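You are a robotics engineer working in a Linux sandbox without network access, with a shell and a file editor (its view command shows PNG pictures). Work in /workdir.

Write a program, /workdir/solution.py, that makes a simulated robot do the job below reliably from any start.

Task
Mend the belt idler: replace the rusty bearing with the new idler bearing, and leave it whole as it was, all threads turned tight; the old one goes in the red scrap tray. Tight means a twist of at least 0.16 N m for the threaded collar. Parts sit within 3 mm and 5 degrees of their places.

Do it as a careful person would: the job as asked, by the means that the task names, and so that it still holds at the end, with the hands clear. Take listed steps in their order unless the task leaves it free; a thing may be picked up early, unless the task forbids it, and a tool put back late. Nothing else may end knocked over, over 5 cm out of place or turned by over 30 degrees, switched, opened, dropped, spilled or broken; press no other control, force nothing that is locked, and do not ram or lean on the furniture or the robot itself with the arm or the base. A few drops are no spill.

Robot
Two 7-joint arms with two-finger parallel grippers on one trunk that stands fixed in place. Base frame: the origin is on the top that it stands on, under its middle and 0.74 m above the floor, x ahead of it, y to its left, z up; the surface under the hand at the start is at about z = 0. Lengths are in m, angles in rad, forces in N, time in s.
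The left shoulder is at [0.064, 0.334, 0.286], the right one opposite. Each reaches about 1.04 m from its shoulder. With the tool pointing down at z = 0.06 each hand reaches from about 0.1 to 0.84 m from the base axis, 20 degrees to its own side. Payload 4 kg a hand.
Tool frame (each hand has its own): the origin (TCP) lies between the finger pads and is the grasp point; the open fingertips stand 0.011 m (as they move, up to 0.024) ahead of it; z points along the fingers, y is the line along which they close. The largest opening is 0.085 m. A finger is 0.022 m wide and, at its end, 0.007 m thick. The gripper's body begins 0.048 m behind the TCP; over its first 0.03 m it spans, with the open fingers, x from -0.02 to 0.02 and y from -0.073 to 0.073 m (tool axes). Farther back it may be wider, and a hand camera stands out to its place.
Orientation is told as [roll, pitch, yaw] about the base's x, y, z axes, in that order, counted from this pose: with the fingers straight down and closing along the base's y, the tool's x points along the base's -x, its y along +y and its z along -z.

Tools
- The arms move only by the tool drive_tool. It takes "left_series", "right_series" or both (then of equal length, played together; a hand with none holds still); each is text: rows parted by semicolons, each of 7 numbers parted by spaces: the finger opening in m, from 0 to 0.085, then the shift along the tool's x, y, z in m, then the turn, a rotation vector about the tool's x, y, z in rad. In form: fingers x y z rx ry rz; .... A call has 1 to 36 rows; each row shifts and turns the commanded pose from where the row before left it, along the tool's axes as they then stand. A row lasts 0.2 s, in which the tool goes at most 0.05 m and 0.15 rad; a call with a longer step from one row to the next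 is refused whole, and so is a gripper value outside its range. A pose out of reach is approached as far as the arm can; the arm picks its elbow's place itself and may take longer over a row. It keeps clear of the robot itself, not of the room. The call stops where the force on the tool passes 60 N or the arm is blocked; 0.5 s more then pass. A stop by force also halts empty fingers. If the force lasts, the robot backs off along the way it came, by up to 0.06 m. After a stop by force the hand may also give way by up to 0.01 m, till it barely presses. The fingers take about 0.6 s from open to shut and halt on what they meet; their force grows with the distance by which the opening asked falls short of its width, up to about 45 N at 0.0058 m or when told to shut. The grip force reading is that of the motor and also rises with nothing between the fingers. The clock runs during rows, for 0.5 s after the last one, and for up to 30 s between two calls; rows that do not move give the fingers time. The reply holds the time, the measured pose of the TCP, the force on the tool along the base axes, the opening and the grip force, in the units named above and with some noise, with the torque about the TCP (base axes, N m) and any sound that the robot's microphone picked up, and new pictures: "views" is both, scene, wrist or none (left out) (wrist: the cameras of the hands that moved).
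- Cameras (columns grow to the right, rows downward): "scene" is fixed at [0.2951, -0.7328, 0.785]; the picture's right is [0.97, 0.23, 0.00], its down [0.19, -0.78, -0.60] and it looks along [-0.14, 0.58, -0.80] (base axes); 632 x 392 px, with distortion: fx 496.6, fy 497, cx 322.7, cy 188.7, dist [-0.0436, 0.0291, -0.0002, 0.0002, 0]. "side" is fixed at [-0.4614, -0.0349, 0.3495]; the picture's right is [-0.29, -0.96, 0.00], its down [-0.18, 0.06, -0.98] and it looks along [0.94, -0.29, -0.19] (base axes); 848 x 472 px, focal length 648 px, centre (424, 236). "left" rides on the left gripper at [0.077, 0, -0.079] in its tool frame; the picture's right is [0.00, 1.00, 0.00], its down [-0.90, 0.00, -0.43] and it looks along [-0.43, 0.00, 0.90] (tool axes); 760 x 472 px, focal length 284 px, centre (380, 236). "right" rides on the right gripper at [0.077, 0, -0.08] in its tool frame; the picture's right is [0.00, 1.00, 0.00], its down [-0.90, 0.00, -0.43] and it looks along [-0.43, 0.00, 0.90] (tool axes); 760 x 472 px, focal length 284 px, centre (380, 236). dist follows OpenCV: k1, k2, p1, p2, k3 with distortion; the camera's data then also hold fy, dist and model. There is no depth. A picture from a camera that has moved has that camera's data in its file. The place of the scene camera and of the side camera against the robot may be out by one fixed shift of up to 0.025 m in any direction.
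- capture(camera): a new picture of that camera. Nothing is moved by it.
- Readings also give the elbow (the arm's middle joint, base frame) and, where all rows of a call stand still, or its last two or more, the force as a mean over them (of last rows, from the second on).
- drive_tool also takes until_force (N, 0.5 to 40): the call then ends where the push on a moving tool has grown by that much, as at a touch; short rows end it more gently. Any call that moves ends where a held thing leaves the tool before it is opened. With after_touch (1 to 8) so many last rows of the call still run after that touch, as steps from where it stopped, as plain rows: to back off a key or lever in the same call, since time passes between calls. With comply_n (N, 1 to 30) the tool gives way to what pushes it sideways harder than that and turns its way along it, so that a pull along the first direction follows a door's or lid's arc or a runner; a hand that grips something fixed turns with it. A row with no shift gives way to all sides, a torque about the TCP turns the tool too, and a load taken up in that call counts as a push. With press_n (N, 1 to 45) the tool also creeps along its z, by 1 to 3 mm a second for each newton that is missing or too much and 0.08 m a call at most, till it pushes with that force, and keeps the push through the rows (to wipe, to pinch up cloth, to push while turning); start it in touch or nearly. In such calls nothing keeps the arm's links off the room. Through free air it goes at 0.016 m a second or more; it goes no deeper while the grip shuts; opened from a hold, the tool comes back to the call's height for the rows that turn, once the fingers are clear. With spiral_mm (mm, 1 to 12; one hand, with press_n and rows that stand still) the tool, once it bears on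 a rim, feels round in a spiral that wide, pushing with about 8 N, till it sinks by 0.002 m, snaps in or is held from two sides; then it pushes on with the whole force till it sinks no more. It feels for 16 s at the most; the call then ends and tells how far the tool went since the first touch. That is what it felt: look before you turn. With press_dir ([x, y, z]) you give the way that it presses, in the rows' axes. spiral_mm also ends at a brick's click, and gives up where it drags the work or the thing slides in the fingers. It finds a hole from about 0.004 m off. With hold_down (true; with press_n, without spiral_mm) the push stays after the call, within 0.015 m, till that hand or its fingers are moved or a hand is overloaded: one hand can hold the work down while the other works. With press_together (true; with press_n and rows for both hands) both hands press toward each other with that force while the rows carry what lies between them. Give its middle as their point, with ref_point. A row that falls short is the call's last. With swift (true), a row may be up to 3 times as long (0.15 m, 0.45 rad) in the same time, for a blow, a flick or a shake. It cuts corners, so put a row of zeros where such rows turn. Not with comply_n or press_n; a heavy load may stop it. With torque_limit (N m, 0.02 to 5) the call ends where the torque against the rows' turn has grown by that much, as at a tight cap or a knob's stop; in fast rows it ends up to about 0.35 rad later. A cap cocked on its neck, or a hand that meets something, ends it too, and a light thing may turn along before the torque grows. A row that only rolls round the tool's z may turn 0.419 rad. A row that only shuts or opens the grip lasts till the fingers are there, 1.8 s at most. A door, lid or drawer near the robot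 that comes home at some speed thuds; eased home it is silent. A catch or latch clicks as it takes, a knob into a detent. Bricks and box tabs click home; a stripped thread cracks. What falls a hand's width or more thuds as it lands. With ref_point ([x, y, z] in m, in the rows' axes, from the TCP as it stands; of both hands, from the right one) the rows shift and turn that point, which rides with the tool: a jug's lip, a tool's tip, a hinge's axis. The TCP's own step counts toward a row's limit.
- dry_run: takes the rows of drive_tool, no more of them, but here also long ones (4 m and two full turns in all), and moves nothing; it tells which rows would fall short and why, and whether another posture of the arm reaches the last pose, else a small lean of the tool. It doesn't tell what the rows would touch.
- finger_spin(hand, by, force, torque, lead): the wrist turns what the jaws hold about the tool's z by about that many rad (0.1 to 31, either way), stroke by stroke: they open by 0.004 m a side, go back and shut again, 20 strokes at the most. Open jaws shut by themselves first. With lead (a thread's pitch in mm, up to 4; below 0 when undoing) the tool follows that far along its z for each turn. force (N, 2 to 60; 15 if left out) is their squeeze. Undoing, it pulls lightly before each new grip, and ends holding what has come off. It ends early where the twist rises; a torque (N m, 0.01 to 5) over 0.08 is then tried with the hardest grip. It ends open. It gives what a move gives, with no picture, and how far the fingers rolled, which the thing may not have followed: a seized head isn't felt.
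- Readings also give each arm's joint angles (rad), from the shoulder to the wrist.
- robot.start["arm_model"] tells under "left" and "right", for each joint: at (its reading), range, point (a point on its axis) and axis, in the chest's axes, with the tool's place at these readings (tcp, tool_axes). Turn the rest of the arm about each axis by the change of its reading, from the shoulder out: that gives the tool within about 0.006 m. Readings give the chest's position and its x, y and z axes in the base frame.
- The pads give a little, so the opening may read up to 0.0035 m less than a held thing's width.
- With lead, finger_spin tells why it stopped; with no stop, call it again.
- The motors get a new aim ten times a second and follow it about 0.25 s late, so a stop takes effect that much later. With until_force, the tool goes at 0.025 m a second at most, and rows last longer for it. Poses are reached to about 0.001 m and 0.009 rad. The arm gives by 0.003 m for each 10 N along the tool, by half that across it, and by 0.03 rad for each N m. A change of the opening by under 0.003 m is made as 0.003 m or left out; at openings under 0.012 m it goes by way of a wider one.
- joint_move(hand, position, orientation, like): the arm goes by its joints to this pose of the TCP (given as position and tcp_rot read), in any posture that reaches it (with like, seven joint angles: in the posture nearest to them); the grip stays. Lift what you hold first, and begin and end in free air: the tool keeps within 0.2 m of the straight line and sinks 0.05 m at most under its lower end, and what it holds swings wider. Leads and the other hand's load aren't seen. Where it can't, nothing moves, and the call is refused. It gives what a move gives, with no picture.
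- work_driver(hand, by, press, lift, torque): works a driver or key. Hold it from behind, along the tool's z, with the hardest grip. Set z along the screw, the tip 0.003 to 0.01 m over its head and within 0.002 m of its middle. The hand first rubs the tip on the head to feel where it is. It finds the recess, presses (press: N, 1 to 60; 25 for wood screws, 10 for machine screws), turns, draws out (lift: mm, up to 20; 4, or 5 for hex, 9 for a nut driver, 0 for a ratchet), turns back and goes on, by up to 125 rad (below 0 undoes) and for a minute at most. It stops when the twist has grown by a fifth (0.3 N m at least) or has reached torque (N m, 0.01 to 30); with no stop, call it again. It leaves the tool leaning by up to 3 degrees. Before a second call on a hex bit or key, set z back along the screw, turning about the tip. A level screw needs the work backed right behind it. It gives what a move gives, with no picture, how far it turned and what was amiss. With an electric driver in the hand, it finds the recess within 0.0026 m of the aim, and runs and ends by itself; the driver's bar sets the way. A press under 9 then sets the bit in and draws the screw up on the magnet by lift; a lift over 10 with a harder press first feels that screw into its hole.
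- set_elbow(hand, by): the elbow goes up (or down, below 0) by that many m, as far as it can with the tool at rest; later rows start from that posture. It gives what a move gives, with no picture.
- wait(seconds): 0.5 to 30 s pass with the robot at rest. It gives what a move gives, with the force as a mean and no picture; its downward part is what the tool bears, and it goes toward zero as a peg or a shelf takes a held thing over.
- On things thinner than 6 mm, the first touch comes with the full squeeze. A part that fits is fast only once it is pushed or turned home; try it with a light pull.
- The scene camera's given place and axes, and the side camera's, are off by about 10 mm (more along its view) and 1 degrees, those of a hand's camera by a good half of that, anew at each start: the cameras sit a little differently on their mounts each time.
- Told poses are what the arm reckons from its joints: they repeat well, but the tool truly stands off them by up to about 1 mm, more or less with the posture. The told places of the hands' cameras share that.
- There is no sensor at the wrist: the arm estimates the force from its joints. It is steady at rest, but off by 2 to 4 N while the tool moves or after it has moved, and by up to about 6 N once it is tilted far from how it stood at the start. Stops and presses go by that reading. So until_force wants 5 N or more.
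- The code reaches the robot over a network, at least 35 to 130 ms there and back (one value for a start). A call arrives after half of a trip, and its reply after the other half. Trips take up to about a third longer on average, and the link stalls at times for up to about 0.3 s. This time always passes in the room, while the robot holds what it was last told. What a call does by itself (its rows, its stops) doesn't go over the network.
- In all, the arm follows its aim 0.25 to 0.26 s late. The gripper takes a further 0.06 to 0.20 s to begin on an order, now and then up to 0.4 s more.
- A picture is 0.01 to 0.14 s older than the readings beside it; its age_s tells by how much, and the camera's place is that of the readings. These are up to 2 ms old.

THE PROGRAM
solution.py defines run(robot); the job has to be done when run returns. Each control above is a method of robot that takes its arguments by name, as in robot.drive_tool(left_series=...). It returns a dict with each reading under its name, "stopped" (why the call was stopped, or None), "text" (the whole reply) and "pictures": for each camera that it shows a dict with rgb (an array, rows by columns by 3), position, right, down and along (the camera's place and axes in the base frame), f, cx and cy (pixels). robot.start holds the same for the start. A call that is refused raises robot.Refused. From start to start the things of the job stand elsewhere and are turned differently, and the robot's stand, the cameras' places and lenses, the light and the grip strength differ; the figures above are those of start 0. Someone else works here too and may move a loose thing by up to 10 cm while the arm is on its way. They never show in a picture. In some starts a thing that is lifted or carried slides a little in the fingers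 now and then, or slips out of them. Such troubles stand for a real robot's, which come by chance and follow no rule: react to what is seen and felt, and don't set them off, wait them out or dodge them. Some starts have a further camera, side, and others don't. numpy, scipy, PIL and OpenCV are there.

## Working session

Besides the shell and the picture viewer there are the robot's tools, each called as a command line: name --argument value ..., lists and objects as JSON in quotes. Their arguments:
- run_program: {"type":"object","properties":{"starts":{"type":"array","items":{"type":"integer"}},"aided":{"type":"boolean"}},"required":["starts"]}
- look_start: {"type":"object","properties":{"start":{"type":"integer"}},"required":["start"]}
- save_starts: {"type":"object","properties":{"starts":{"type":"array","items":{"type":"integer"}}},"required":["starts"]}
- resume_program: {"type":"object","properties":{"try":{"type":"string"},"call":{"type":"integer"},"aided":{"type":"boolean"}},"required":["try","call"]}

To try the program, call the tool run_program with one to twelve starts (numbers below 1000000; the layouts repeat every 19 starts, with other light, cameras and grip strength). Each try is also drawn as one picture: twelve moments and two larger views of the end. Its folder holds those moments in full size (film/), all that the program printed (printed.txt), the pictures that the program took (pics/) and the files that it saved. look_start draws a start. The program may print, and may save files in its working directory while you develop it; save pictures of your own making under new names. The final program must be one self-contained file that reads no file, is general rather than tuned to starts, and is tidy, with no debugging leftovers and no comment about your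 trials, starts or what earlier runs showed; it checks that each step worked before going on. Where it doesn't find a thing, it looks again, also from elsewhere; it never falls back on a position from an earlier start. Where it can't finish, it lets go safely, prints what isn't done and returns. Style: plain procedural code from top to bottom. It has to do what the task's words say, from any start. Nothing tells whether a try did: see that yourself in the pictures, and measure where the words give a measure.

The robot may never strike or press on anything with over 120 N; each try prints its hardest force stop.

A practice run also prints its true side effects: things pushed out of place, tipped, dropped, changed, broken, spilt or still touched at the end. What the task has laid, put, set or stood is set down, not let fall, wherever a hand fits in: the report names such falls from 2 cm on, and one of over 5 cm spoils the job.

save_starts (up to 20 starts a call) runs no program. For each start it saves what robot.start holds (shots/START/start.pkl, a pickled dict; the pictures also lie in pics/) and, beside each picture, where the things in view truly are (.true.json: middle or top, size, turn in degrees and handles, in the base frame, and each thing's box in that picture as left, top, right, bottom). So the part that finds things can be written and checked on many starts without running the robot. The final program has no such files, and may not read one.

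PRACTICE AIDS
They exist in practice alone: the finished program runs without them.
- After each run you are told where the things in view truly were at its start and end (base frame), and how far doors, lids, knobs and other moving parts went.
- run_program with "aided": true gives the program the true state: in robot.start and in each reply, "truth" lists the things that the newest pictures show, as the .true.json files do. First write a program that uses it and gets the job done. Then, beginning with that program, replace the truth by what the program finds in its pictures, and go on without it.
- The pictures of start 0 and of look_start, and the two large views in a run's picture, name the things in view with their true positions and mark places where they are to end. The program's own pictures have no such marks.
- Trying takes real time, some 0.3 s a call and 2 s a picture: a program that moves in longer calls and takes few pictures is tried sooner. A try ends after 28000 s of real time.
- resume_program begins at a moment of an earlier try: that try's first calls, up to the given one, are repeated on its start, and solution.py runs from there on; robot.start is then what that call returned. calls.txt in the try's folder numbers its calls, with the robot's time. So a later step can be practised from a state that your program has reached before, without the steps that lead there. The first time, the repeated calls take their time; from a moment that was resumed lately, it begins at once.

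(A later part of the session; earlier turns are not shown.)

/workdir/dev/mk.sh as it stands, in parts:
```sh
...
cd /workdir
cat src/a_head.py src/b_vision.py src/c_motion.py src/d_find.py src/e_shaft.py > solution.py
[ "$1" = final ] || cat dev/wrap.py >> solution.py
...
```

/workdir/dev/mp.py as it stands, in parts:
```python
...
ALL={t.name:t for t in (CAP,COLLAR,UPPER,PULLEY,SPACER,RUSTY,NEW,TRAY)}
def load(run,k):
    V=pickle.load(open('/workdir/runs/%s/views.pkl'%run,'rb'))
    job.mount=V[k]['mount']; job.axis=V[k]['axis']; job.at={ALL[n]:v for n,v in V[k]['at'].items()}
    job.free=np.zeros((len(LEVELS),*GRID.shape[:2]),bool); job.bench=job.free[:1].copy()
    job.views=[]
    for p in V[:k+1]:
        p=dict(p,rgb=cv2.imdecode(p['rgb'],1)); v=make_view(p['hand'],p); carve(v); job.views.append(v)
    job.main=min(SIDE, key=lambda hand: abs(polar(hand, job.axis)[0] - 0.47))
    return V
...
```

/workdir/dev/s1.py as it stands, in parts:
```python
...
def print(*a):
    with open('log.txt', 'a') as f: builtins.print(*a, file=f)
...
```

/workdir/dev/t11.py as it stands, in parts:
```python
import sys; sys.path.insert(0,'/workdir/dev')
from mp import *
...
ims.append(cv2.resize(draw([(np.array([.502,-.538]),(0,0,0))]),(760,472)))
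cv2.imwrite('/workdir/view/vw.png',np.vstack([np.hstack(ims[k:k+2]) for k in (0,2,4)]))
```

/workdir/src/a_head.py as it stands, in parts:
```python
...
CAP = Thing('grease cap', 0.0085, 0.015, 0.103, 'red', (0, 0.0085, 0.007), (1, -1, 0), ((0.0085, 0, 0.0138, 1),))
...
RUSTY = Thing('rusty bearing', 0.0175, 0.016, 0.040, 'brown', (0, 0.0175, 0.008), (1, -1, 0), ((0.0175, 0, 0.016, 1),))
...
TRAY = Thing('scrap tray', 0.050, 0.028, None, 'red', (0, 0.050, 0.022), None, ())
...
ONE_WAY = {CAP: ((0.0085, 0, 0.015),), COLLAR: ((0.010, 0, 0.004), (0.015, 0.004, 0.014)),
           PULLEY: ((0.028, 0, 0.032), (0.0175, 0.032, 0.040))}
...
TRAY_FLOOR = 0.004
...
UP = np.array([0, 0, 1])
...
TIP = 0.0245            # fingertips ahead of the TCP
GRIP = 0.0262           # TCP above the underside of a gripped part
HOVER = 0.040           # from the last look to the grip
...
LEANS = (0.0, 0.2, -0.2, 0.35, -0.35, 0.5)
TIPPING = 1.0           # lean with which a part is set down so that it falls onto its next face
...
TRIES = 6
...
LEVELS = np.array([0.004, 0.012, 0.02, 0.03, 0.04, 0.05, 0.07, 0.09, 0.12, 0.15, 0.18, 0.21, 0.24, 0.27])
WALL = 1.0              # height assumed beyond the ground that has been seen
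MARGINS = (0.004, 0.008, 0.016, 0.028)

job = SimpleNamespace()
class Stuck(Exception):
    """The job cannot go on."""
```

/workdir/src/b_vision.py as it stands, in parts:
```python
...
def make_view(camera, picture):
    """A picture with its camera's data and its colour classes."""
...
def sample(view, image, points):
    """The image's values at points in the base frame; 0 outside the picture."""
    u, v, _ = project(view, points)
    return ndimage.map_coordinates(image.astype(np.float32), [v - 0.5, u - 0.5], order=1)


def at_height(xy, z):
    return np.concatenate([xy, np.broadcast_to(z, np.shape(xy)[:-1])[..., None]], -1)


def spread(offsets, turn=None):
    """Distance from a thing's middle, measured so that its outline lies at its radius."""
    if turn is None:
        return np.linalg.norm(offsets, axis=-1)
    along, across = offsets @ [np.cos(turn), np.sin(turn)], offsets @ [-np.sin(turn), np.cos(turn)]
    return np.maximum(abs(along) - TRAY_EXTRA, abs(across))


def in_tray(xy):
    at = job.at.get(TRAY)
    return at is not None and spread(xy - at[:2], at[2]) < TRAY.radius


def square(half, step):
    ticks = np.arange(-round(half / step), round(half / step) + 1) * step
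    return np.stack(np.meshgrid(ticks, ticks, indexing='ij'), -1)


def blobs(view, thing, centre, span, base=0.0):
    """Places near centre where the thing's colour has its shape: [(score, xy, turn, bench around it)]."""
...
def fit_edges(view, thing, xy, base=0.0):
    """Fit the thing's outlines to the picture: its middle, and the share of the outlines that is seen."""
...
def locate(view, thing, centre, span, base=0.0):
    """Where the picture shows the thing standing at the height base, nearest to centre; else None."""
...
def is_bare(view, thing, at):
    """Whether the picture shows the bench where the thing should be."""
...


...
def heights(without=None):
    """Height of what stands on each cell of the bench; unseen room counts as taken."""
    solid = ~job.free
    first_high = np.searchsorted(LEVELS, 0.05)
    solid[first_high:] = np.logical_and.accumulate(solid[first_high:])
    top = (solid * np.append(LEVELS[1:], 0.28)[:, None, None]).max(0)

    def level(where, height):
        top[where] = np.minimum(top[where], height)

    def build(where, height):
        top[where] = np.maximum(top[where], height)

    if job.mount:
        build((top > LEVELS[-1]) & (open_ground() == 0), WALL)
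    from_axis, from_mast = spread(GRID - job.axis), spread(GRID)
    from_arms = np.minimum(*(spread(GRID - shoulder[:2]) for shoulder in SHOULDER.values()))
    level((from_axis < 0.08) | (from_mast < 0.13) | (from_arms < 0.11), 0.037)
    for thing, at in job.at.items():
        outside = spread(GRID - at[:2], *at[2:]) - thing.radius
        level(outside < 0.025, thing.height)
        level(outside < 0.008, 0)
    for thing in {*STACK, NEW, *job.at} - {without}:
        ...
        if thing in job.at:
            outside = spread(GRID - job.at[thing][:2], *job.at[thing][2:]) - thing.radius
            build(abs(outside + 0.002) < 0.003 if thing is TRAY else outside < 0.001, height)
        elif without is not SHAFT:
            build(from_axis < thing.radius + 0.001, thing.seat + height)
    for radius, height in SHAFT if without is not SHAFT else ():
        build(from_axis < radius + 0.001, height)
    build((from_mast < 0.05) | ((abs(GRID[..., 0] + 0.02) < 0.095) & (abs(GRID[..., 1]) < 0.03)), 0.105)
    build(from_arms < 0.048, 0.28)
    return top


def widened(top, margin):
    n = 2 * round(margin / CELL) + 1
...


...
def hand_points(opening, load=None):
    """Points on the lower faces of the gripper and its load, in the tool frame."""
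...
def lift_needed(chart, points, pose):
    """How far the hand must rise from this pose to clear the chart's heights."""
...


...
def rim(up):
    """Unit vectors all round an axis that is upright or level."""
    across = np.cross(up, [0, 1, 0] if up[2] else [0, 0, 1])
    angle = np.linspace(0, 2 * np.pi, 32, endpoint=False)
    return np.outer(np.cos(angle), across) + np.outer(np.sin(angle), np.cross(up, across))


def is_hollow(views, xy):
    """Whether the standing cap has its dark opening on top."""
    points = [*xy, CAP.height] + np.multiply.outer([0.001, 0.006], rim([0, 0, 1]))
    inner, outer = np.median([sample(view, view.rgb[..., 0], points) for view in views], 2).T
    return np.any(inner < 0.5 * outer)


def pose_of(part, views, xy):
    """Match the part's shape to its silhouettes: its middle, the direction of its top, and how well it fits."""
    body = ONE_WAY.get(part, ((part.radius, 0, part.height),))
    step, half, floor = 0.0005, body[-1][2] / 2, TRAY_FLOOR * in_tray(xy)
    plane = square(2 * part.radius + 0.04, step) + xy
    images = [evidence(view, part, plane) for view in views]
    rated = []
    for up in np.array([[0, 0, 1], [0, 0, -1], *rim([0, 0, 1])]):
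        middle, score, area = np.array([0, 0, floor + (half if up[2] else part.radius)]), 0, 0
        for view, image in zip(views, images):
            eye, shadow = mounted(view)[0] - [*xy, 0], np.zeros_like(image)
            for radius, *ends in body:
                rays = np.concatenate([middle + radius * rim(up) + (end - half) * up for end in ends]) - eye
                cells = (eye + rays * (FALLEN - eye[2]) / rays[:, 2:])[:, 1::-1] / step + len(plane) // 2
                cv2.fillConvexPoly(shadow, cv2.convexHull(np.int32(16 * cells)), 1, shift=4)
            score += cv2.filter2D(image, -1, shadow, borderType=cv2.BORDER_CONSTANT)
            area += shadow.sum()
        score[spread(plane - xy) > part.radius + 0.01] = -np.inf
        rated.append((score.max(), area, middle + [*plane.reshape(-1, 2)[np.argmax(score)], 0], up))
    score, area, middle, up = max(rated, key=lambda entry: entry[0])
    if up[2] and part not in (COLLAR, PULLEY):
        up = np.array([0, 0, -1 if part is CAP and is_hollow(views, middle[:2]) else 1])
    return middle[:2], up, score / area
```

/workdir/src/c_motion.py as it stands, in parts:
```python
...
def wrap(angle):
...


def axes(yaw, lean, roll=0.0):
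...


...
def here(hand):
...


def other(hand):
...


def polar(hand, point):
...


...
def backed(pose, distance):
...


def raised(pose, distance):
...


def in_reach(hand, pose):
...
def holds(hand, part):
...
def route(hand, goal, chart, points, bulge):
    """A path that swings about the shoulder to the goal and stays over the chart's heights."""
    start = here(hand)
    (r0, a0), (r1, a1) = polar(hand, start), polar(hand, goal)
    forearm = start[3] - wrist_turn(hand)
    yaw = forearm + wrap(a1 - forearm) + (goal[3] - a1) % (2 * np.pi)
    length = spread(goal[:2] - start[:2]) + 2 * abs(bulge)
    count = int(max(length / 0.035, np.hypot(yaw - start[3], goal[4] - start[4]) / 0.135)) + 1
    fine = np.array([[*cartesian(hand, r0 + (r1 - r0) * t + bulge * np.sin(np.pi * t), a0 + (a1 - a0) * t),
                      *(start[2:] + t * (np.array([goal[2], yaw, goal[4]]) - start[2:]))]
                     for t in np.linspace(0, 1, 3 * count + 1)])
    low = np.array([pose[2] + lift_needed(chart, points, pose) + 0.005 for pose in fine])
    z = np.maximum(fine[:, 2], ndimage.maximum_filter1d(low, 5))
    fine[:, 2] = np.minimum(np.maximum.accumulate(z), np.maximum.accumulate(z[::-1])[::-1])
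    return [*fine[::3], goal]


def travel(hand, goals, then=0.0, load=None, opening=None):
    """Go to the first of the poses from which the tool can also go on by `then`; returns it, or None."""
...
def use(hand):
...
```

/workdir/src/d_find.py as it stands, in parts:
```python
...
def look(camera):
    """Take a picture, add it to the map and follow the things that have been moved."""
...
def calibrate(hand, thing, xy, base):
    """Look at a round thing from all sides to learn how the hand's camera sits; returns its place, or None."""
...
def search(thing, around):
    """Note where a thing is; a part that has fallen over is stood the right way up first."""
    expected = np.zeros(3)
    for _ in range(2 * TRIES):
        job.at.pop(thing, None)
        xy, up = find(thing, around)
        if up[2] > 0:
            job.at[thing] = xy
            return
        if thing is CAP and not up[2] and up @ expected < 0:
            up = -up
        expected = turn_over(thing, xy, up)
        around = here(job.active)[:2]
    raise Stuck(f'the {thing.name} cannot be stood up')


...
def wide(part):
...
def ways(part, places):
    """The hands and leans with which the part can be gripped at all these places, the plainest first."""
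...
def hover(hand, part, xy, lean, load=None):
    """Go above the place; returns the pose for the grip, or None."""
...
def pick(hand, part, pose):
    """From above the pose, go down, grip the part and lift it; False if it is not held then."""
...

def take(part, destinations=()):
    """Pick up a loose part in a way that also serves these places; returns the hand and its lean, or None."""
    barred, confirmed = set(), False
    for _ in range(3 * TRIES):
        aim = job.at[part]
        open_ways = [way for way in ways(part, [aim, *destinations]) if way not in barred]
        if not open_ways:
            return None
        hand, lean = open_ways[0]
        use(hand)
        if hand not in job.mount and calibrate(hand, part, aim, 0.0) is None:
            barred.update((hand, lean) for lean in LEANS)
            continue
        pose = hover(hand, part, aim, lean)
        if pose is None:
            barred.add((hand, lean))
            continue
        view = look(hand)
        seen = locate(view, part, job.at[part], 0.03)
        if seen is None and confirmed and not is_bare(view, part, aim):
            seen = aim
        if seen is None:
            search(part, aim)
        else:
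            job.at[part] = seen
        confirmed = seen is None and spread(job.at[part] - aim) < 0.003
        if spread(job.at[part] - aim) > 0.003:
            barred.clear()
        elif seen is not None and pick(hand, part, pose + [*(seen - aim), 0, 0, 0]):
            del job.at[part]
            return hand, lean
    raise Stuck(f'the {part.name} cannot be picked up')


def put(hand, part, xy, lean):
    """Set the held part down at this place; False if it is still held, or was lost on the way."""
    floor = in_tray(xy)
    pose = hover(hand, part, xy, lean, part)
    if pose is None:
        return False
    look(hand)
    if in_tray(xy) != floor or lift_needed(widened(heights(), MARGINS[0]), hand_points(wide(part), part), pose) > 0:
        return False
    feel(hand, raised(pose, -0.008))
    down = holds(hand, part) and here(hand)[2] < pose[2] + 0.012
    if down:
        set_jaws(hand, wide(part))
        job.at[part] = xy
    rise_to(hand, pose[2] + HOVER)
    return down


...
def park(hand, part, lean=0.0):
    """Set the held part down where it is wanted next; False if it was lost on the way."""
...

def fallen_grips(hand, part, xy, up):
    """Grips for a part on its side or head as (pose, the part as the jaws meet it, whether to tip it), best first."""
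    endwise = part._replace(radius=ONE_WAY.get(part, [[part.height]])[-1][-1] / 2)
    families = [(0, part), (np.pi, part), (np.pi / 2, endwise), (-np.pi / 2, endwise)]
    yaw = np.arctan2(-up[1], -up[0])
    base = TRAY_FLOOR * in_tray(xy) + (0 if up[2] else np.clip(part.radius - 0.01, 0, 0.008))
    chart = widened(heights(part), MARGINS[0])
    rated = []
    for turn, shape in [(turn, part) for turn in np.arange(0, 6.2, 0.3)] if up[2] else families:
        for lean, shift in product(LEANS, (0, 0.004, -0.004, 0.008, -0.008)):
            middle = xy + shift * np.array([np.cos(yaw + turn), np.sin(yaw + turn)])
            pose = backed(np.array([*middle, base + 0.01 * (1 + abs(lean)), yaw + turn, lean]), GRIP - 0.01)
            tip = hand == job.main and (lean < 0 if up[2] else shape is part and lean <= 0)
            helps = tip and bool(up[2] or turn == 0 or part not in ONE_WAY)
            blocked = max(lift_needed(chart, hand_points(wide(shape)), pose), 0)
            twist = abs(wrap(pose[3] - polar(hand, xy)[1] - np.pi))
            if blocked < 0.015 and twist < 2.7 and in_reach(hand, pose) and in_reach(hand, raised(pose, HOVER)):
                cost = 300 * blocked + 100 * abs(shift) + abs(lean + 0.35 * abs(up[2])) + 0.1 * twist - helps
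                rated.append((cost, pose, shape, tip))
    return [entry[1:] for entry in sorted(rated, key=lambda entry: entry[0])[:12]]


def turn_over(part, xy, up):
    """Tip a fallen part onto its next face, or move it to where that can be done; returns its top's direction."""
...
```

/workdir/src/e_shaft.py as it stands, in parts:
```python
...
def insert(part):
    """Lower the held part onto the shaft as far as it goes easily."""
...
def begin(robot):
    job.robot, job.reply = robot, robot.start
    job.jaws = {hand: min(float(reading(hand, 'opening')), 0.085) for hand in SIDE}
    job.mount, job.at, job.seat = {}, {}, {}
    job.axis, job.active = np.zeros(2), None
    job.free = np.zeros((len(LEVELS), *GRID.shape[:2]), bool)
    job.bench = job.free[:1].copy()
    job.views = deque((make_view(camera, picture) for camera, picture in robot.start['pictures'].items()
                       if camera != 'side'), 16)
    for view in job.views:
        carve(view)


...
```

```bash
cd /workdir; python3 - <<'E'
p='src/b_vision.py'; s=open(p).read()
s=s.replace("[0, 1, 0] if up[2] else [0, 0, 1])","[0, 1, 0] if up[2] else UP)")
s=s.replace("rim([0, 0, 1]))","rim(UP))").replace("for up in np.array([[0, 0, 1], [0, 0, -1], *rim([0, 0, 1])]):","for up in (UP, -UP, *rim(UP)):")
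s=s.replace("up = np.array([0, 0, -1 if part is CAP and is_hollow(views, middle[:2]) else 1])","up = -UP if part is CAP and is_hollow(views, middle[:2]) else UP")
open(p,'w').write(s)

p='src/c_motion.py'; s=open(p).read()
old="""    z = np.maximum(fine[:, 2], ndimage.maximum_filter1d(low, 5))
"""
new="""    if low[0] > WALL / 2:
        low = np.minimum(low, TALL + TIP + 0.005)
"""+old
assert old in s; s=s.replace(old,new); open(p,'w').write(s)

p='src/a_head.py'; s=open(p).read()
s=s.replace("WALL = 1.0              # height assumed beyond the ground that has been seen\n","TALL = 0.28             # height assumed for unseen room on the bench\nWALL = 1.0              # and beyond the ground that has been seen\n")
open(p,'w').write(s)
p='src/b_vision.py'; s=open(p).read()
s=s.replace("np.append(LEVELS[1:], 0.28)","np.append(LEVELS[1:], TALL)").replace("build(from_arms < 0.048, 0.28)","build(from_arms < 0.048, TALL)").replace("(top > LEVELS[-1]) &","(top == TALL) &")
open(p,'w').write(s)

p='src/d_find.py'; s=open(p).read()
old=s[s.index('def take('):s.index('def put(')]
new='''def take(part, destinations=()):
    """Pick up a loose part in a way that also serves these places; returns the hand and its lean, or None."""
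    barred, confirmed, aim = set(), False, job.at[part]
    for _ in range(4 * TRIES):
        if spread(job.at[part] - aim) > 0.003:
            barred, confirmed = set(), False
        aim = job.at[part]
        open_ways = [way for way in ways(part, [aim, *destinations]) if way not in barred]
        if not open_ways:
            break
        hand, lean = open_ways[0]
        use(hand)
        if hand not in job.mount and calibrate(hand, part, aim, 0.0) is None:
            barred.update((hand, lean) for lean in LEANS)
            continue
        pose = hover(hand, part, aim, lean)
        if pose is None:
            barred.add((hand, lean))
            continue
        view = look(hand)
        seen = locate(view, part, job.at[part], 0.03)
        if seen is None and confirmed and not is_bare(view, part, aim):
            seen = aim
        if seen is not None:
            job.at[part] = seen
            if spread(seen - aim) > 0.003:
                continue
            if pick(hand, part, pose + [*(seen - aim), 0, 0, 0]):
                del job.at[part]
                return hand, lean
            barred.add((hand, lean))
        search(part, aim)
        confirmed = True
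    return None


'''
s=s.replace(old,new)
old=s[s.index('def fallen_grips('):]
new='''def awkward_grips(hand, part, xy, up):
    """Grips for a fallen or cornered part as (pose, the part as the jaws meet it, whether to tip it), best first."""
    endwise = part._replace(radius=ONE_WAY.get(part, [[part.height]])[-1][-1] / 2)
    families = [(0, part), (np.pi, part), (np.pi / 2, endwise), (-np.pi / 2, endwise)]
    yaw = np.arctan2(-up[1], -up[0])
    base = TRAY_FLOOR * in_tray(xy) + (0 if up[2] else np.clip(part.radius - 0.01, 0, 0.008))
    chart = widened(heights(part), MARGINS[0])
    rated = []
    for turn, shape in [(turn, part) for turn in np.arange(0, 6.2, 0.3)] if up[2] else families:
        points = hand_points(wide(shape))
        for lean, shift in product(LEANS, (0, 0.004, -0.004, 0.008, -0.008)):
            middle = xy + shift * np.array([np.cos(yaw + turn), np.sin(yaw + turn)])
            pose = backed(np.array([*middle, base + 0.01 * (1 + abs(lean)), yaw + turn, lean]), GRIP - 0.01)
            tip = hand == job.main and shape is part and up[2] <= 0 and lean <= 0.1 * up[2]
            helps = tip and bool(up[2] or turn == 0 or part not in ONE_WAY)
            blocked = max(lift_needed(chart, points, pose), 0)
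            twist = abs(wrap(pose[3] - polar(hand, xy)[1] - np.pi))
            if blocked < 0.015 and twist < 2.7 and in_reach(hand, pose) and in_reach(hand, raised(pose, HOVER)):
                cost = 300 * blocked + 100 * abs(shift) + abs(lean + 0.35 * (up[2] < 0)) + 0.1 * twist - helps
                rated.append((cost, pose, shape, tip))
    return [entry[1:] for entry in sorted(rated, key=lambda entry: entry[0])[:15]]


def shift_out(part, xy, up):
    """Move an awkward part into the open, tipping a fallen one onto its next face; returns its top's direction."""
    above = HOVER + part.radius
    for hand in (job.main, other(job.main)):
        grips = deque(awkward_grips(hand, part, xy, up))
        grips.rotate(-4 * job.misses)
        for pose, shape, tip in grips:
            use(hand)
            if travel(hand, [raised(pose, above)], above, opening=wide(shape)) is None:
                continue
            job.misses = 0 if pick(hand, shape, pose) else job.misses + 1
            if holds(hand, shape) and park(hand, shape, TIPPING if tip else pose[4]):
                del job.at[shape]
                return axes(*here(hand)[3:]) @ axes(*pose[3:]).T @ up
            return up
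    raise Stuck(f'the {part.name} lies where it cannot be gripped')


def move_on(part, way):
    """Bring a part to a better place: it is held in this way, or, with no way, it stands in a corner."""
    if way is None:
        shift_out(part, job.at.pop(part), UP)
    elif park(way[0], part, way[1]) and part is not RUSTY:
        return
    search(part, here(job.active)[:2])


def fetch(part):
    """Take a loose part upright in the main hand; one that lies awkwardly is moved to a better place first."""
    for _ in range(TRIES):
        way = take(part)
        if way == (job.main, 0):
            return
        move_on(part, way)
    raise Stuck(f'the {part.name} is out of reach')


def scrap():
    """See that the rusty bearing is in the tray; it may have to go from hand to hand by way of the bench."""
    search(RUSTY, job.at[RUSTY])
    for _ in range(2 * TRIES):
        if in_tray(job.at[RUSTY]):
            return
        move_on(RUSTY, take(RUSTY, [job.at[TRAY][:2]]) or take(RUSTY))
    raise Stuck('the rusty bearing cannot be brought to the tray')


'''
s=s.replace(old,new).replace("expected = turn_over(","expected = shift_out(")
open(p,'w').write(s)
p='src/e_shaft.py'; s=open(p).read()
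s=s.replace("job.axis, job.active = np.zeros(2), None","job.axis, job.active, job.misses = np.zeros(2), None, 0")
open(p,'w').write(s)
E
sed -i 's/turn_over/shift_out/g' dev/wrap.py dev/ov.py dev/dr.py dev/x21.py; dev/mk.sh; cat dev/x21.py; cat dev/dr.py
```

```text
1166 solution.py

def _run(robot):
    begin(robot); find_work()
    for part in STACK: remove(part)
    hand=job.main
    rng=np.random.default_rng(int(1e6*abs(job.axis[0]))%1000)
    k0=rng.integers(5)
    for k in range(7):
        part=(CAP,COLLAR,SPACER,NEW,PULLEY)[(k+k0)%5]
        try:
            fetch(part)
            if not over_shaft(part,load=part): continue
            xy=next(free_places(part,False)); f=rng.uniform(0.1,0.8)
            goal=here(hand); goal[:2]+=f*(xy-job.axis)
            drive(hand,rows_along(hand,[goal]))
            off=spread(here(hand)[:2]-job.axis)
            set_jaws(hand,wide(part))
            look(hand); _log('EXP drop',part.name,'off %.3f'%off,_tr())
            search(part,here(hand)[:2])
            look(hand); _log('EXP done',part.name,_fmt(job.at[part]),_tr())
        except Stuck as e:
            _log('EXP stuck',e); break
    let_go()
import sys,re,glob
key={'grease':'cap','threaded':'col','spacer':'bea','new':'idl','pulley':'pul'}
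for f in sorted(glob.glob('/workdir/runs/%s*/log.txt'%sys.argv[1])):
    print('==',f.split('/')[-2],end=''); k=None
    for l in open(f):
        s=l.strip(); w=s.split()
        if not w: continue
        if s.startswith('EXP drop'):
            k=key[w[2]]; print('\n',w[2][:6],re.search(r'off (\S+)',s)[1],end=' ')
        if k is None: continue
        if s.startswith('#') and ' pic ' in s: tr=re.findall(k+r'\(([^)]*)\)',s); pic=w[2]
        if s.startswith('< find'): print('| true',tr[:1],' '.join(w[2:]).replace('0000','').replace('00 ',' '),end=' ')
        if s.startswith('< pose_of'): print('q@%s=%s'%(pic,s.split(',')[-1][:4]),end=' ')
        if s.startswith('< closed'): print('c'+w[2][:4],end=' ')
        if s.startswith('< pick') and w[2]=='False': print('MISS',end=' ')
        if s.startswith('EXP done'): print('DONE',tr[:1],end='')
        if s.startswith('EXP stuck'): print(s,tr[:1],pic,end='')
        if 'passed its limit' in s or 'Error' in s: print(s[:80],end='')
    print()
```

run_program --starts '[62,51,61,63,64,65,66,69,73,76,77,78]' --aided true

```text
start 62: the program ran to its end; ended at 7396 s after 6909 calls; force stops 5, the hardest at 86 N; side effects: idler leaflet is still touched; picture: runs/027_start62/film.png
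truly, at the start (base frame, m): idler bearing middle [0.188, -0.327, 0.008], turned 77.0 degrees; idler pulley middle [0.226, -0.255, 0.064], turned -45.0 degrees; idler bearing middle [0.226, -0.255, 0.08], turned -45.0 degrees; threaded collar middle [0.226, -0.255, 0.095], turned -45.0 degrees; grease cap middle [0.226, -0.255, 0.111], turned -45.0 degrees; red scrap tray top [0.389, -0.488, 0.004], turned -45.0 degrees; leaflet middle [0.349, -0.082, 0.133], turned -32.0 degrees; scrap tray middle [0.389, -0.488, 0.014], turned -45.0 degrees
truly, at the end (base frame, m): idler bearing middle [0.226, -0.255, 0.048], turned -21.0 degrees; idler pulley middle [0.226, -0.255, 0.064], turned -34.0 degrees; idler bearing middle [0.226, -0.255, 0.08], turned -24.0 degrees; threaded collar middle [0.226, -0.255, 0.095], turned -131.0 degrees; grease cap middle [0.226, -0.255, 0.111], turned -84.0 degrees; rusty bearing middle [0.383, -0.477, 0.012], turned 65.0 degrees; red scrap tray top [0.389, -0.488, 0.004], turned -45.0 degrees; leaflet middle [0.259, 0.133, 0.133], turned -21.0 degrees
Stopped: row 1 steps farther than a row can; nothing moved. Not done: scrapping the rusty bearing.

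start 51: the program ran to its end; ended at 1175 s after 872 calls; force stops 0; side effects: none; picture: runs/027_start51/film.png
truly, at the start (base frame, m): idler bearing middle [0.212, 0.03, 0.008], turned 80.0 degrees; idler pulley middle [0.18, 0.06, 0.064], turned -90.0 degrees; idler bearing middle [0.18, 0.06, 0.08], turned -90.0 degrees; threaded collar middle [0.18, 0.06, 0.095], turned -90.0 degrees; grease cap middle [0.18, 0.06, 0.111], turned -90.0 degrees; rusty bearing middle [0.18, 0.06, 0.048], turned -90.0 degrees; red scrap tray top [0.305, -0.131, 0.004], turned 100.0 degrees; leaflet middle [0.494, 0.049, 0.133], turned -92.0 degrees; scrap tray middle [0.305, -0.131, 0.014], turned 100.0 degrees
truly, at the end (base frame, m): idler bearing middle [0.18, 0.06, 0.048], turned 38.0 degrees; idler pulley middle [0.18, 0.06, 0.064], turned -95.0 degrees; idler bearing middle [0.18, 0.06, 0.08], turned -59.0 degrees; threaded collar middle [0.18, 0.06, 0.095], turned -164.0 degrees; grease cap middle [0.18, 0.06, 0.111], turned -92.0 degrees; rusty bearing middle [0.301, -0.118, 0.012], turned 1.0 degrees; red scrap tray top [0.305, -0.131, 0.004], turned 100.0 degrees
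Stopped: the rusty bearing is not to be found. Not done: scrapping the rusty bearing.

start 61: the program ran to its end; ended at 1000 s after 617 calls; force stops 4, the hardest at 86 N; side effects: none; picture: runs/027_start61/film.png
truly, at the start (base frame, m): idler bearing middle [0.39, -0.238, 0.008], turned -131.0 degrees; idler pulley middle [0.226, -0.255, 0.064], turned -45.0 degrees; idler bearing middle [0.226, -0.255, 0.08], turned -45.0 degrees; threaded collar middle [0.226, -0.255, 0.095], turned -45.0 degrees; grease cap middle [0.226, -0.255, 0.111], turned -45.0 degrees; red scrap tray top [0.389, -0.488, 0.004], turned -45.0 degrees; leaflet middle [0.511, -0.129, 0.133], turned -39.0 degrees; scrap tray middle [0.389, -0.488, 0.014], turned -45.0 degrees
truly, at the end (base frame, m): idler bearing middle [0.226, -0.255, 0.048], turned -108.0 degrees; idler pulley middle [0.226, -0.255, 0.064], turned -42.0 degrees; idler bearing middle [0.226, -0.255, 0.08], turned 1.0 degrees; threaded collar middle [0.226, -0.255, 0.095], turned -110.0 degrees; grease cap middle [0.226, -0.255, 0.111], turned -43.0 degrees; rusty bearing middle [0.393, -0.489, 0.012], turned -86.0 degrees; red scrap tray top [0.389, -0.488, 0.004], turned -45.0 degrees; leaflet middle [0.524, -0.112, 0.133], turned -33.0 degrees
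Stopped: the rusty bearing lies where it cannot be gripped. Not done: scrapping the rusty bearing.

start 63: the program ran to its end; ended at 1003 s after 689 calls; force stops 0; side effects: none; picture: runs/027_start63/film.png
truly, at the start (base frame, m): idler bearing middle [0.116, -0.11, 0.008], turned -86.0 degrees; idler pulley middle [0.18, -0.04, 0.064], turned -90.0 degrees; idler bearing middle [0.18, -0.04, 0.08], turned -90.0 degrees; threaded collar middle [0.18, -0.04, 0.095], turned -90.0 degrees; grease cap middle [0.18, -0.04, 0.111], turned -90.0 degrees; red scrap tray top [0.298, -0.088, 0.004], turned 134.0 degrees; leaflet middle [0.504, -0.014, 0.133], turned -91.0 degrees; scrap tray middle [0.298, -0.088, 0.014], turned 134.0 degrees
truly, at the end (base frame, m): idler bearing middle [0.18, -0.04, 0.048], turned -77.0 degrees; idler pulley middle [0.18, -0.04, 0.064], turned -89.0 degrees; idler bearing middle [0.18, -0.04, 0.08], turned -63.0 degrees; threaded collar middle [0.18, -0.04, 0.095], turned -153.0 degrees; grease cap middle [0.18, -0.04, 0.111], turned -89.0 degrees; rusty bearing middle [0.297, -0.089, 0.012], turned -127.0 degrees; red scrap tray top [0.298, -0.088, 0.004], turned 134.0 degrees
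Stopped: the rusty bearing is not to be found. Not done: scrapping the rusty bearing.

start 64: the program ran to its end; ended at 1078 s after 777 calls; force stops 0; side effects: none; picture: runs/027_start64/film.png
truly, at the start (base frame, m): idler bearing middle [0.467, -0.32, 0.008], turned -111.0 degrees; idler pulley middle [0.226, -0.255, 0.064], turned -45.0 degrees; idler bearing middle [0.226, -0.255, 0.08], turned -45.0 degrees; threaded collar middle [0.226, -0.255, 0.095], turned -45.0 degrees; grease cap middle [0.226, -0.255, 0.111], turned -45.0 degrees; red scrap tray top [0.287, -0.392, 0.004], turned 138.0 degrees; leaflet middle [0.385, -0.029, 0.133], turned -34.0 degrees; scrap tray middle [0.287, -0.392, 0.014], turned 138.0 degrees
truly, at the end (base frame, m): idler bearing middle [0.226, -0.255, 0.048], turned -155.0 degrees; idler pulley middle [0.226, -0.255, 0.064], turned -44.0 degrees; idler bearing middle [0.226, -0.255, 0.08], turned -3.0 degrees; threaded collar middle [0.226, -0.255, 0.095], turned -124.0 degrees; grease cap middle [0.226, -0.255, 0.111], turned -45.0 degrees; rusty bearing middle [0.283, -0.39, 0.012], turned -143.0 degrees; red scrap tray top [0.287, -0.392, 0.004], turned 138.0 degrees; leaflet middle [0.385, -0.029, 0.133], turned -34.0 degrees
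Stopped: the rusty bearing is not to be found. Not done: scrapping the rusty bearing.

start 65: the program ran to its end; ended at 1170 s after 799 calls; force stops 0; side effects: none; picture: runs/027_start65/film.png
truly, at the start (base frame, m): idler bearing middle [0.279, 0.104, 0.008], turned 141.0 degrees; idler pulley middle [0.18, 0.06, 0.064], turned -90.0 degrees; idler bearing middle [0.18, 0.06, 0.08], turned -90.0 degrees; threaded collar middle [0.18, 0.06, 0.095], turned -90.0 degrees; grease cap middle [0.18, 0.06, 0.111], turned -90.0 degrees; red scrap tray top [0.245, -0.136, 0.004], turned 20.0 degrees; leaflet middle [0.484, 0.135, 0.133], turned -92.0 degrees; scrap tray middle [0.245, -0.136, 0.014], turned 20.0 degrees
truly, at the end (base frame, m): idler bearing middle [0.18, 0.06, 0.048], turned 153.0 degrees; idler pulley middle [0.18, 0.06, 0.064], turned -97.0 degrees; idler bearing middle [0.18, 0.06, 0.08], turned -66.0 degrees; threaded collar middle [0.18, 0.06, 0.095], turned -161.0 degrees; grease cap middle [0.18, 0.06, 0.111], turned -95.0 degrees; rusty bearing middle [0.242, -0.13, 0.012], turned -82.0 degrees; red scrap tray top [0.245, -0.136, 0.004], turned 20.0 degrees
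Stopped: the rusty bearing is not to be found. Not done: scrapping the rusty bearing.

start 66: the program ran to its end; ended at 649 s after 429 calls; force stops 0; side effects: none; picture: runs/027_start66/film.png
truly, at the start (base frame, m): idler bearing middle [0.087, -0.049, 0.008], turned -62.0 degrees; idler pulley middle [0.18, 0.06, 0.064], turned -90.0 degrees; idler bearing middle [0.18, 0.06, 0.08], turned -90.0 degrees; threaded collar middle [0.18, 0.06, 0.095], turned -90.0 degrees; grease cap middle [0.18, 0.06, 0.111], turned -90.0 degrees; red scrap tray top [0.308, -0.088, 0.004], turned -17.0 degrees; leaflet middle [0.505, 0.041, 0.133], turned -92.0 degrees; scrap tray middle [0.308, -0.088, 0.014], turned -17.0 degrees
truly, at the end (base frame, m): idler bearing middle [0.18, 0.06, 0.048], turned -8.0 degrees; idler pulley middle [0.18, 0.06, 0.064], turned -99.0 degrees; idler bearing middle [0.18, 0.06, 0.08], turned -50.0 degrees; threaded collar middle [0.18, 0.06, 0.095], turned -162.0 degrees; grease cap middle [0.18, 0.06, 0.111], turned -90.0 degrees; rusty bearing middle [0.31, -0.088, 0.012], turned -97.0 degrees; red scrap tray top [0.308, -0.088, 0.004], turned -17.0 degrees; scrap tray middle [0.308, -0.088, 0.014], turned -17.0 degrees; leaflet middle [0.505, 0.041, 0.133], turned -92.0 degrees

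start 69: the program ran to its end; ended at 1138 s after 739 calls; force stops 0; side effects: none; picture: runs/027_start69/film.png
truly, at the start (base frame, m): idler bearing middle [0.108, -0.093, 0.008], turned -114.0 degrees; idler pulley middle [0.18, -0.04, 0.064], turned -90.0 degrees; idler bearing middle [0.18, -0.04, 0.08], turned -90.0 degrees; threaded collar middle [0.18, -0.04, 0.095], turned -90.0 degrees; grease cap middle [0.18, -0.04, 0.111], turned -90.0 degrees; red scrap tray top [0.3, -0.082, 0.004], turned 55.0 degrees; leaflet middle [0.509, -0.069, 0.133], turned -89.0 degrees; scrap tray middle [0.3, -0.082, 0.014], turned 55.0 degrees
truly, at the end (base frame, m): idler bearing middle [0.18, -0.04, 0.048], turned -84.0 degrees; idler pulley middle [0.18, -0.041, 0.064], turned -84.0 degrees; idler bearing middle [0.18, -0.04, 0.08], turned -60.0 degrees; threaded collar middle [0.18, -0.04, 0.095], turned 112.0 degrees; grease cap middle [0.18, -0.04, 0.111], turned -91.0 degrees; rusty bearing middle [0.297, -0.082, 0.012], turned -71.0 degrees; red scrap tray top [0.3, -0.082, 0.004], turned 55.0 degrees; leaflet middle [0.509, -0.069, 0.133], turned -89.0 degrees
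Stopped: the rusty bearing is not to be found. Not done: scrapping the rusty bearing.

start 73: the program ran to its end; ended at 746 s after 464 calls; force stops 0; side effects: none; picture: runs/027_start73/film.png
truly, at the start (base frame, m): idler bearing middle [0.074, 0.045, 0.008], turned -7.0 degrees; idler pulley middle [0.18, 0.06, 0.064], turned -90.0 degrees; idler bearing middle [0.18, 0.06, 0.08], turned -90.0 degrees; threaded collar middle [0.18, 0.06, 0.095], turned -90.0 degrees; grease cap middle [0.18, 0.06, 0.111], turned -90.0 degrees; red scrap tray top [0.246, -0.095, 0.004], turned 100.0 degrees; leaflet middle [0.496, 0.149, 0.133], turned -86.0 degrees; scrap tray middle [0.246, -0.095, 0.014], turned 100.0 degrees
truly, at the end (base frame, m): idler bearing middle [0.18, 0.06, 0.048], turned 155.0 degrees; idler pulley middle [0.18, 0.06, 0.064], turned -88.0 degrees; idler bearing middle [0.18, 0.06, 0.08], turned -41.0 degrees; threaded collar middle [0.18, 0.06, 0.095], turned -161.0 degrees; grease cap middle [0.18, 0.06, 0.111], turned -93.0 degrees; rusty bearing middle [0.245, -0.092, 0.012], turned -129.0 degrees; red scrap tray top [0.246, -0.095, 0.004], turned 100.0 degrees; scrap tray middle [0.246, -0.095, 0.014], turned 100.0 degrees; leaflet middle [0.496, 0.149, 0.133], turned -86.0 degrees

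start 76: the program ran to its end; ended at 1656 s after 1144 calls; force stops 0; side effects: none; picture: runs/027_start76/film.png
truly, at the start (base frame, m): idler bearing middle [0.354, -0.392, 0.008], turned 56.0 degrees; idler pulley middle [0.226, -0.255, 0.064], turned -45.0 degrees; idler bearing middle [0.226, -0.255, 0.08], turned -45.0 degrees; threaded collar middle [0.226, -0.255, 0.095], turned -45.0 degrees; grease cap middle [0.226, -0.255, 0.111], turned -45.0 degrees; red scrap tray top [0.301, -0.197, 0.004], turned -62.0 degrees; leaflet middle [0.376, 0.016, 0.133], turned -43.0 degrees; scrap tray middle [0.301, -0.197, 0.014], turned -62.0 degrees
truly, at the end (base frame, m): idler bearing middle [0.226, -0.255, 0.048], turned 96.0 degrees; idler pulley middle [0.226, -0.255, 0.064], turned -41.0 degrees; idler bearing middle [0.227, -0.255, 0.08], turned 11.0 degrees; threaded collar middle [0.226, -0.255, 0.095], turned -110.0 degrees; grease cap middle [0.226, -0.255, 0.111], turned -44.0 degrees; rusty bearing middle [0.304, -0.195, 0.012], turned -69.0 degrees; red scrap tray top [0.301, -0.197, 0.004], turned -62.0 degrees; scrap tray middle [0.301, -0.197, 0.014], turned -62.0 degrees; leaflet middle [0.376, 0.016, 0.133], turned -43.0 degrees

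start 77: the program ran to its end; ended at 1296 s after 844 calls; force stops 0; side effects: none; picture: runs/027_start77/film.png
truly, at the start (base frame, m): idler bearing middle [0.27, 0.14, 0.008], turned -85.0 degrees; idler pulley middle [0.18, 0.11, 0.064], turned -90.0 degrees; idler bearing middle [0.18, 0.11, 0.08], turned -90.0 degrees; threaded collar middle [0.18, 0.11, 0.095], turned -90.0 degrees; grease cap middle [0.18, 0.11, 0.111], turned -90.0 degrees; rusty bearing middle [0.18, 0.11, 0.048], turned -90.0 degrees; red scrap tray top [0.13, -0.17, 0.004], turned -90.0 degrees; leaflet middle [0.489, 0.124, 0.133], turned -89.0 degrees
truly, at the end (base frame, m): idler bearing middle [0.18, 0.11, 0.048], turned -69.0 degrees; idler pulley middle [0.179, 0.11, 0.064], turned -131.0 degrees; idler bearing middle [0.18, 0.11, 0.08], turned -121.0 degrees; threaded collar middle [0.18, 0.11, 0.095], turned 53.0 degrees; grease cap middle [0.18, 0.11, 0.111], turned -166.0 degrees; rusty bearing middle [0.129, -0.173, 0.012], turned 28.0 degrees; red scrap tray top [0.13, -0.17, 0.004], turned -90.0 degrees
Stopped: the rusty bearing is not to be found. Not done: scrapping the rusty bearing.

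start 78: the program ran to its end; ended at 1185 s after 818 calls; force stops 0; side effects: none; picture: runs/027_start78/film.png
truly, at the start (base frame, m): idler bearing middle [0.185, 0.092, 0.008], turned -72.0 degrees; idler pulley middle [0.18, 0.16, 0.064], turned -90.0 degrees; idler bearing middle [0.18, 0.16, 0.08], turned -90.0 degrees; threaded collar middle [0.18, 0.16, 0.095], turned -90.0 degrees; grease cap middle [0.18, 0.16, 0.111], turned -90.0 degrees; red scrap tray top [0.163, -0.078, 0.004], turned 110.0 degrees; leaflet middle [0.462, 0.213, 0.133], turned -81.0 degrees; scrap tray middle [0.163, -0.078, 0.014], turned 110.0 degrees
truly, at the end (base frame, m): idler bearing middle [0.18, 0.16, 0.048], turned -57.0 degrees; idler pulley middle [0.18, 0.16, 0.064], turned -92.0 degrees; idler bearing middle [0.18, 0.16, 0.08], turned -82.0 degrees; threaded collar middle [0.18, 0.16, 0.095], turned -161.0 degrees; grease cap middle [0.18, 0.16, 0.111], turned -91.0 degrees; rusty bearing middle [0.166, -0.083, 0.012], turned -125.0 degrees; red scrap tray top [0.163, -0.078, 0.004], turned 110.0 degrees
Stopped: the rusty bearing is not to be found. Not done: scrapping the rusty bearing.
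```

```bash
cd /workdir; python3 dev/ov.py 027 | cut -c1-260; for s in 51 63 65 78; do awk '/> scrap/{f=1} f' runs/027_start$s/log.txt | grep " pic " | head -1 | cut -c1-30; done
```

```text
027_start51 t1175 T True 
   #198 MOUNT:new app(r 0.35) put app(r 0.00) p=41.6 press p=39.3
   #412 SCRAP: SEARCH:rusty dry*75
027_start61 t1000 T True 
   #172 REMOVE:rusty p=39.8 put- put- put
   #198 MOUNT:new app(l 0.00) p=42.9 press SLIP#227 p=39.8
   #407 SCRAP: SEARCH:rusty CALIBRATE:right app(r 0.00) put SEARCH:rusty dry*5 SHIFT_OUT:rusty FORCE#598 FORCE#601 FORCE#607 FORCE#610 BLOCK#617
027_start62 t7396 T True 
   #69 REMOVE:collar p=88.2 put- put- put
   #178 REMOVE:rusty p=40.0 put- put- put
   #277 MOUNT:collar app(l 0.00) SEARCH:collar app(l 0.00) p=94.2 T=True p=88.2
   #415 SCRAP: SEARCH:rusty CALIBRATE:right app(r 0.00) put SEARCH:rusty dry*80 dry*66 SHIFT_OUT:rusty MISS SEARCH:rusty dry*15 app(r 0.00) app(r 0.20) app(r -0.2) app(r 0.35) app(r -0.3) dry*4 app(r 0.50) app(l 0.00) SEARCH:rusty dry*160 FORCE#1462 BLOCK#1465
027_start63 t1003 T True 
   #356 MOUNT:cap app(l 0.00) SPIRAL#370 "snap,snap stopped in row 3 (left hand): it sank and bears again, or is held from two sides; the commanded pose is now the measured one" p=102.7 press p=102.4
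   #386 SCRAP: SEARCH:rusty dry*15
027_start64 t1078 T True 
   #169 REMOVE:rusty p=39.8 put- put- put
   #193 MOUNT:new app(l 0.20) app(l 0.20) put app(l 0.00) p=40.5 press SLIP#240 p=39.9
   #409 SCRAP: SEARCH:rusty app(l 0.20) put SEARCH:rusty BLOCK#634 dry*54
027_start65 t1170 T True 
   #197 MOUNT:new app(r 0.00) p=41.8 press p=39.6
   #390 MOUNT:cap app(r 0.00) SPIRAL#404 p=103.6 press "snap" p=102.2
   #420 SCRAP: SEARCH:rusty dry*48
027_start66 t649 T True 
   #198 MOUNT:new app(r 0.35) put app(r 0.00) p=39.4
   #415 SCRAP: SEARCH:rusty
027_start69 t1138 T True 
   #196 MOUNT:new app(l 0.00) p=43.9 press SLIP#223 p=39.8
   #278 MOUNT:collar app(l 0.00) app(l 0.00) p=94.3 T=True p=88.3
   #408 SCRAP: SEARCH:rusty dry*15
027_start73 t746 T True 
   #69 REMOVE:collar p=87.7 put- put
   #198 MOUNT:new app(r 0.35) SEARCH:new SHIFT_OUT:new put SEARCH:new app(r 0.00) SLIP#237 p=None SEARCH:new app(r 0.00) p=39.6
   #274 MOUNT:spacer app(r 0.00) SLIP#282 MISS SEARCH:spacer app(r 0.00) p=55.3
   #450 SCRAP: SEARCH:rusty
027_start76 t1656 T True 
   #194 MOUNT:new app(l 0.35) put app(l 0.00) p=41.1 press SLIP#240 p=39.7
   #380 MOUNT:cap app(l 0.00) SPIRAL#394 p=103.6 press "snap" p=102.4
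   #410 SCRAP: SEARCH:rusty dry*39 dry*23 CALIBRATE:right CALIBRATE:right SHIFT_OUT:rusty MISS SEARCH:rusty CALIBRATE:right CALIBRATE:right SHIFT_OUT:rusty MISS SEARCH:rusty
027_start77 t1296 T True 
   #172 REMOVE:rusty p=39.8 put- put- put
   #385 SCRAP: SEARCH:rusty app(r 0.35) put SEARCH:rusty dry*29
027_start78 t1185 T True 
   #400 SCRAP: SEARCH:rusty dry*60
      #416 pic 23 idl(180 60 4
      #390 pic 21 idl(180 -40 
      #424 pic 21 idl(180 60 4
      #415 pic 21 idl(180 160 
```

```bash
cd /workdir; cat > dev/t12.py <<'E'
import sys; sys.path.insert(0,'/workdir/dev')
from mp import *
import re,glob
ims=[]
for f in sorted(glob.glob('/workdir/runs/02[67]*/log.txt')):
    run=f.split('/')[-2]; L=open(f).read()
    if '> scrap' not in L: continue
    L=L[L.index('> scrap'):]
    V=pickle.load(open(f.replace('log.txt','views.pkl'),'rb'))
    # first view after the rusty one truly lies in the tray
    for m in re.finditer(r'pic (\d+).*rus\((-?\d+) (-?\d+) 12\|',L):
        k=int(m[1]); xy=np.array([int(m[2]),int(m[3])])/1000
        if V[k]['held']: continue
        break
    job.mount=V[k]['mount']; job.at={ALL[n]:v for n,v in V[k]['at'].items()}
    v=make_view(V[k]['hand'],dict(V[k],rgb=cv2.imdecode(V[k]['rgb'],1)))
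    pl=at_height(square(0.04,0.0005)+xy,0.016)
    im=np.stack([sample(v,v.rgb[...,c],pl) for c in (2,1,0)],-1)
    r,g,b=im[...,2],im[...,1],im[...,0]; warm=(r-g)/(r+g+8); cool=(b-g)/(b+g+8)
    d=spread(square(0.04,0.0005)); inn=(d<0.015); out=(d>0.024)&(d<0.034)
    B=blobs(v,RUSTY,xy,0.02)
    print(run,k,'in warm %.2f..%.2f cool %.2f | out warm %.2f..%.2f cool %.2f'%(*np.percentile(warm[inn],[15,85]),np.median(cool[inn]),*np.percentile(warm[out],[15,85]),np.median(cool[out])),'blob',['%.2f %.2f share %.2f'%(b_[0],b_[3],fit_edges(v,RUSTY,b_[1])[1]) for b_ in B][:1])
    ims.append(np.vstack([np.clip(im*2,0,255),np.repeat(255*sample(v,v.colours['brown'],pl)[...,None],3,2)]).astype(np.uint8))
while len(ims)%10: ims.append(ims[0]*0)
cv2.imwrite('/workdir/view/vw.png',np.vstack([np.hstack(ims[k:k+10]) for k in range(0,len(ims),10)]))
E
python3 dev/t12.py
```

```text
026_start11 24 in warm 0.11..0.30 cool -0.08 | out warm 0.43..0.53 cool -0.01 blob ['0.76 1.00 share 0.00']
026_start14 31 in warm 0.15..0.27 cool -0.10 | out warm 0.48..0.59 cool -0.04 blob ['0.92 1.00 share 0.00']
026_start15 27 in warm 0.14..0.24 cool -0.10 | out warm 0.47..0.59 cool -0.03 blob ['0.90 1.00 share 0.00']
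026_start18 26 in warm 0.13..0.21 cool -0.09 | out warm 0.47..0.62 cool -0.03 blob ['0.84 1.00 share 0.00']
026_start3 24 in warm 0.14..0.25 cool -0.11 | out warm 0.43..0.61 cool -0.05 blob ['0.87 1.00 share 0.25']
026_start4 33 in warm 0.13..0.25 cool -0.12 | out warm 0.47..0.58 cool -0.06 blob ['0.93 1.00 share 0.00']
026_start5 59 in warm 0.10..0.20 cool -0.07 | out warm 0.47..0.58 cool -0.01 blob ['0.64 1.00 share 0.00']
027_start51 23 in warm 0.20..0.27 cool -0.15 | out warm 0.58..0.64 cool -0.10 blob ['0.78 1.00 share 0.00']
027_start61 31 in warm 0.15..0.24 cool -0.12 | out warm 0.55..0.65 cool -0.08 blob ['0.84 1.00 share 0.00']
027_start62 39 in warm 0.14..0.20 cool -0.10 | out warm 0.53..0.63 cool -0.05 blob ['0.76 1.00 share 0.31']
027_start63 21 in warm 0.15..0.22 cool -0.13 | out warm 0.54..0.63 cool -0.09 blob ['0.78 1.00 share 0.00']
027_start64 27 in warm 0.17..0.29 cool -0.12 | out warm 0.03..0.63 cool -0.08 blob ['0.75 1.00 share 0.00']
027_start65 21 in warm 0.17..0.22 cool -0.12 | out warm 0.54..0.62 cool -0.07 blob ['0.74 1.00 share 0.00']
027_start66 23 in warm 0.10..0.20 cool -0.10 | out warm 0.51..0.58 cool -0.05 blob ['0.82 1.00 share 0.00']
027_start69 22 in warm 0.17..0.25 cool -0.13 | out warm 0.52..0.63 cool -0.08 blob ['0.75 1.00 share 0.00']
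027_start73 30 in warm 0.10..0.26 cool -0.08 | out warm 0.49..0.57 cool -0.03 blob ['0.74 1.00 share 0.00']
027_start76 24 in warm 0.18..0.27 cool -0.12 | out warm 0.50..0.62 cool -0.06 blob ['0.78 1.00 share 0.00']
027_start77 24 in warm 0.02..0.04 cool -0.05 | out warm 0.02..0.09 cool -0.04 blob []
027_start78 21 in warm 0.02..0.08 cool -0.03 | out warm 0.06..0.60 cool -0.08 blob []
```

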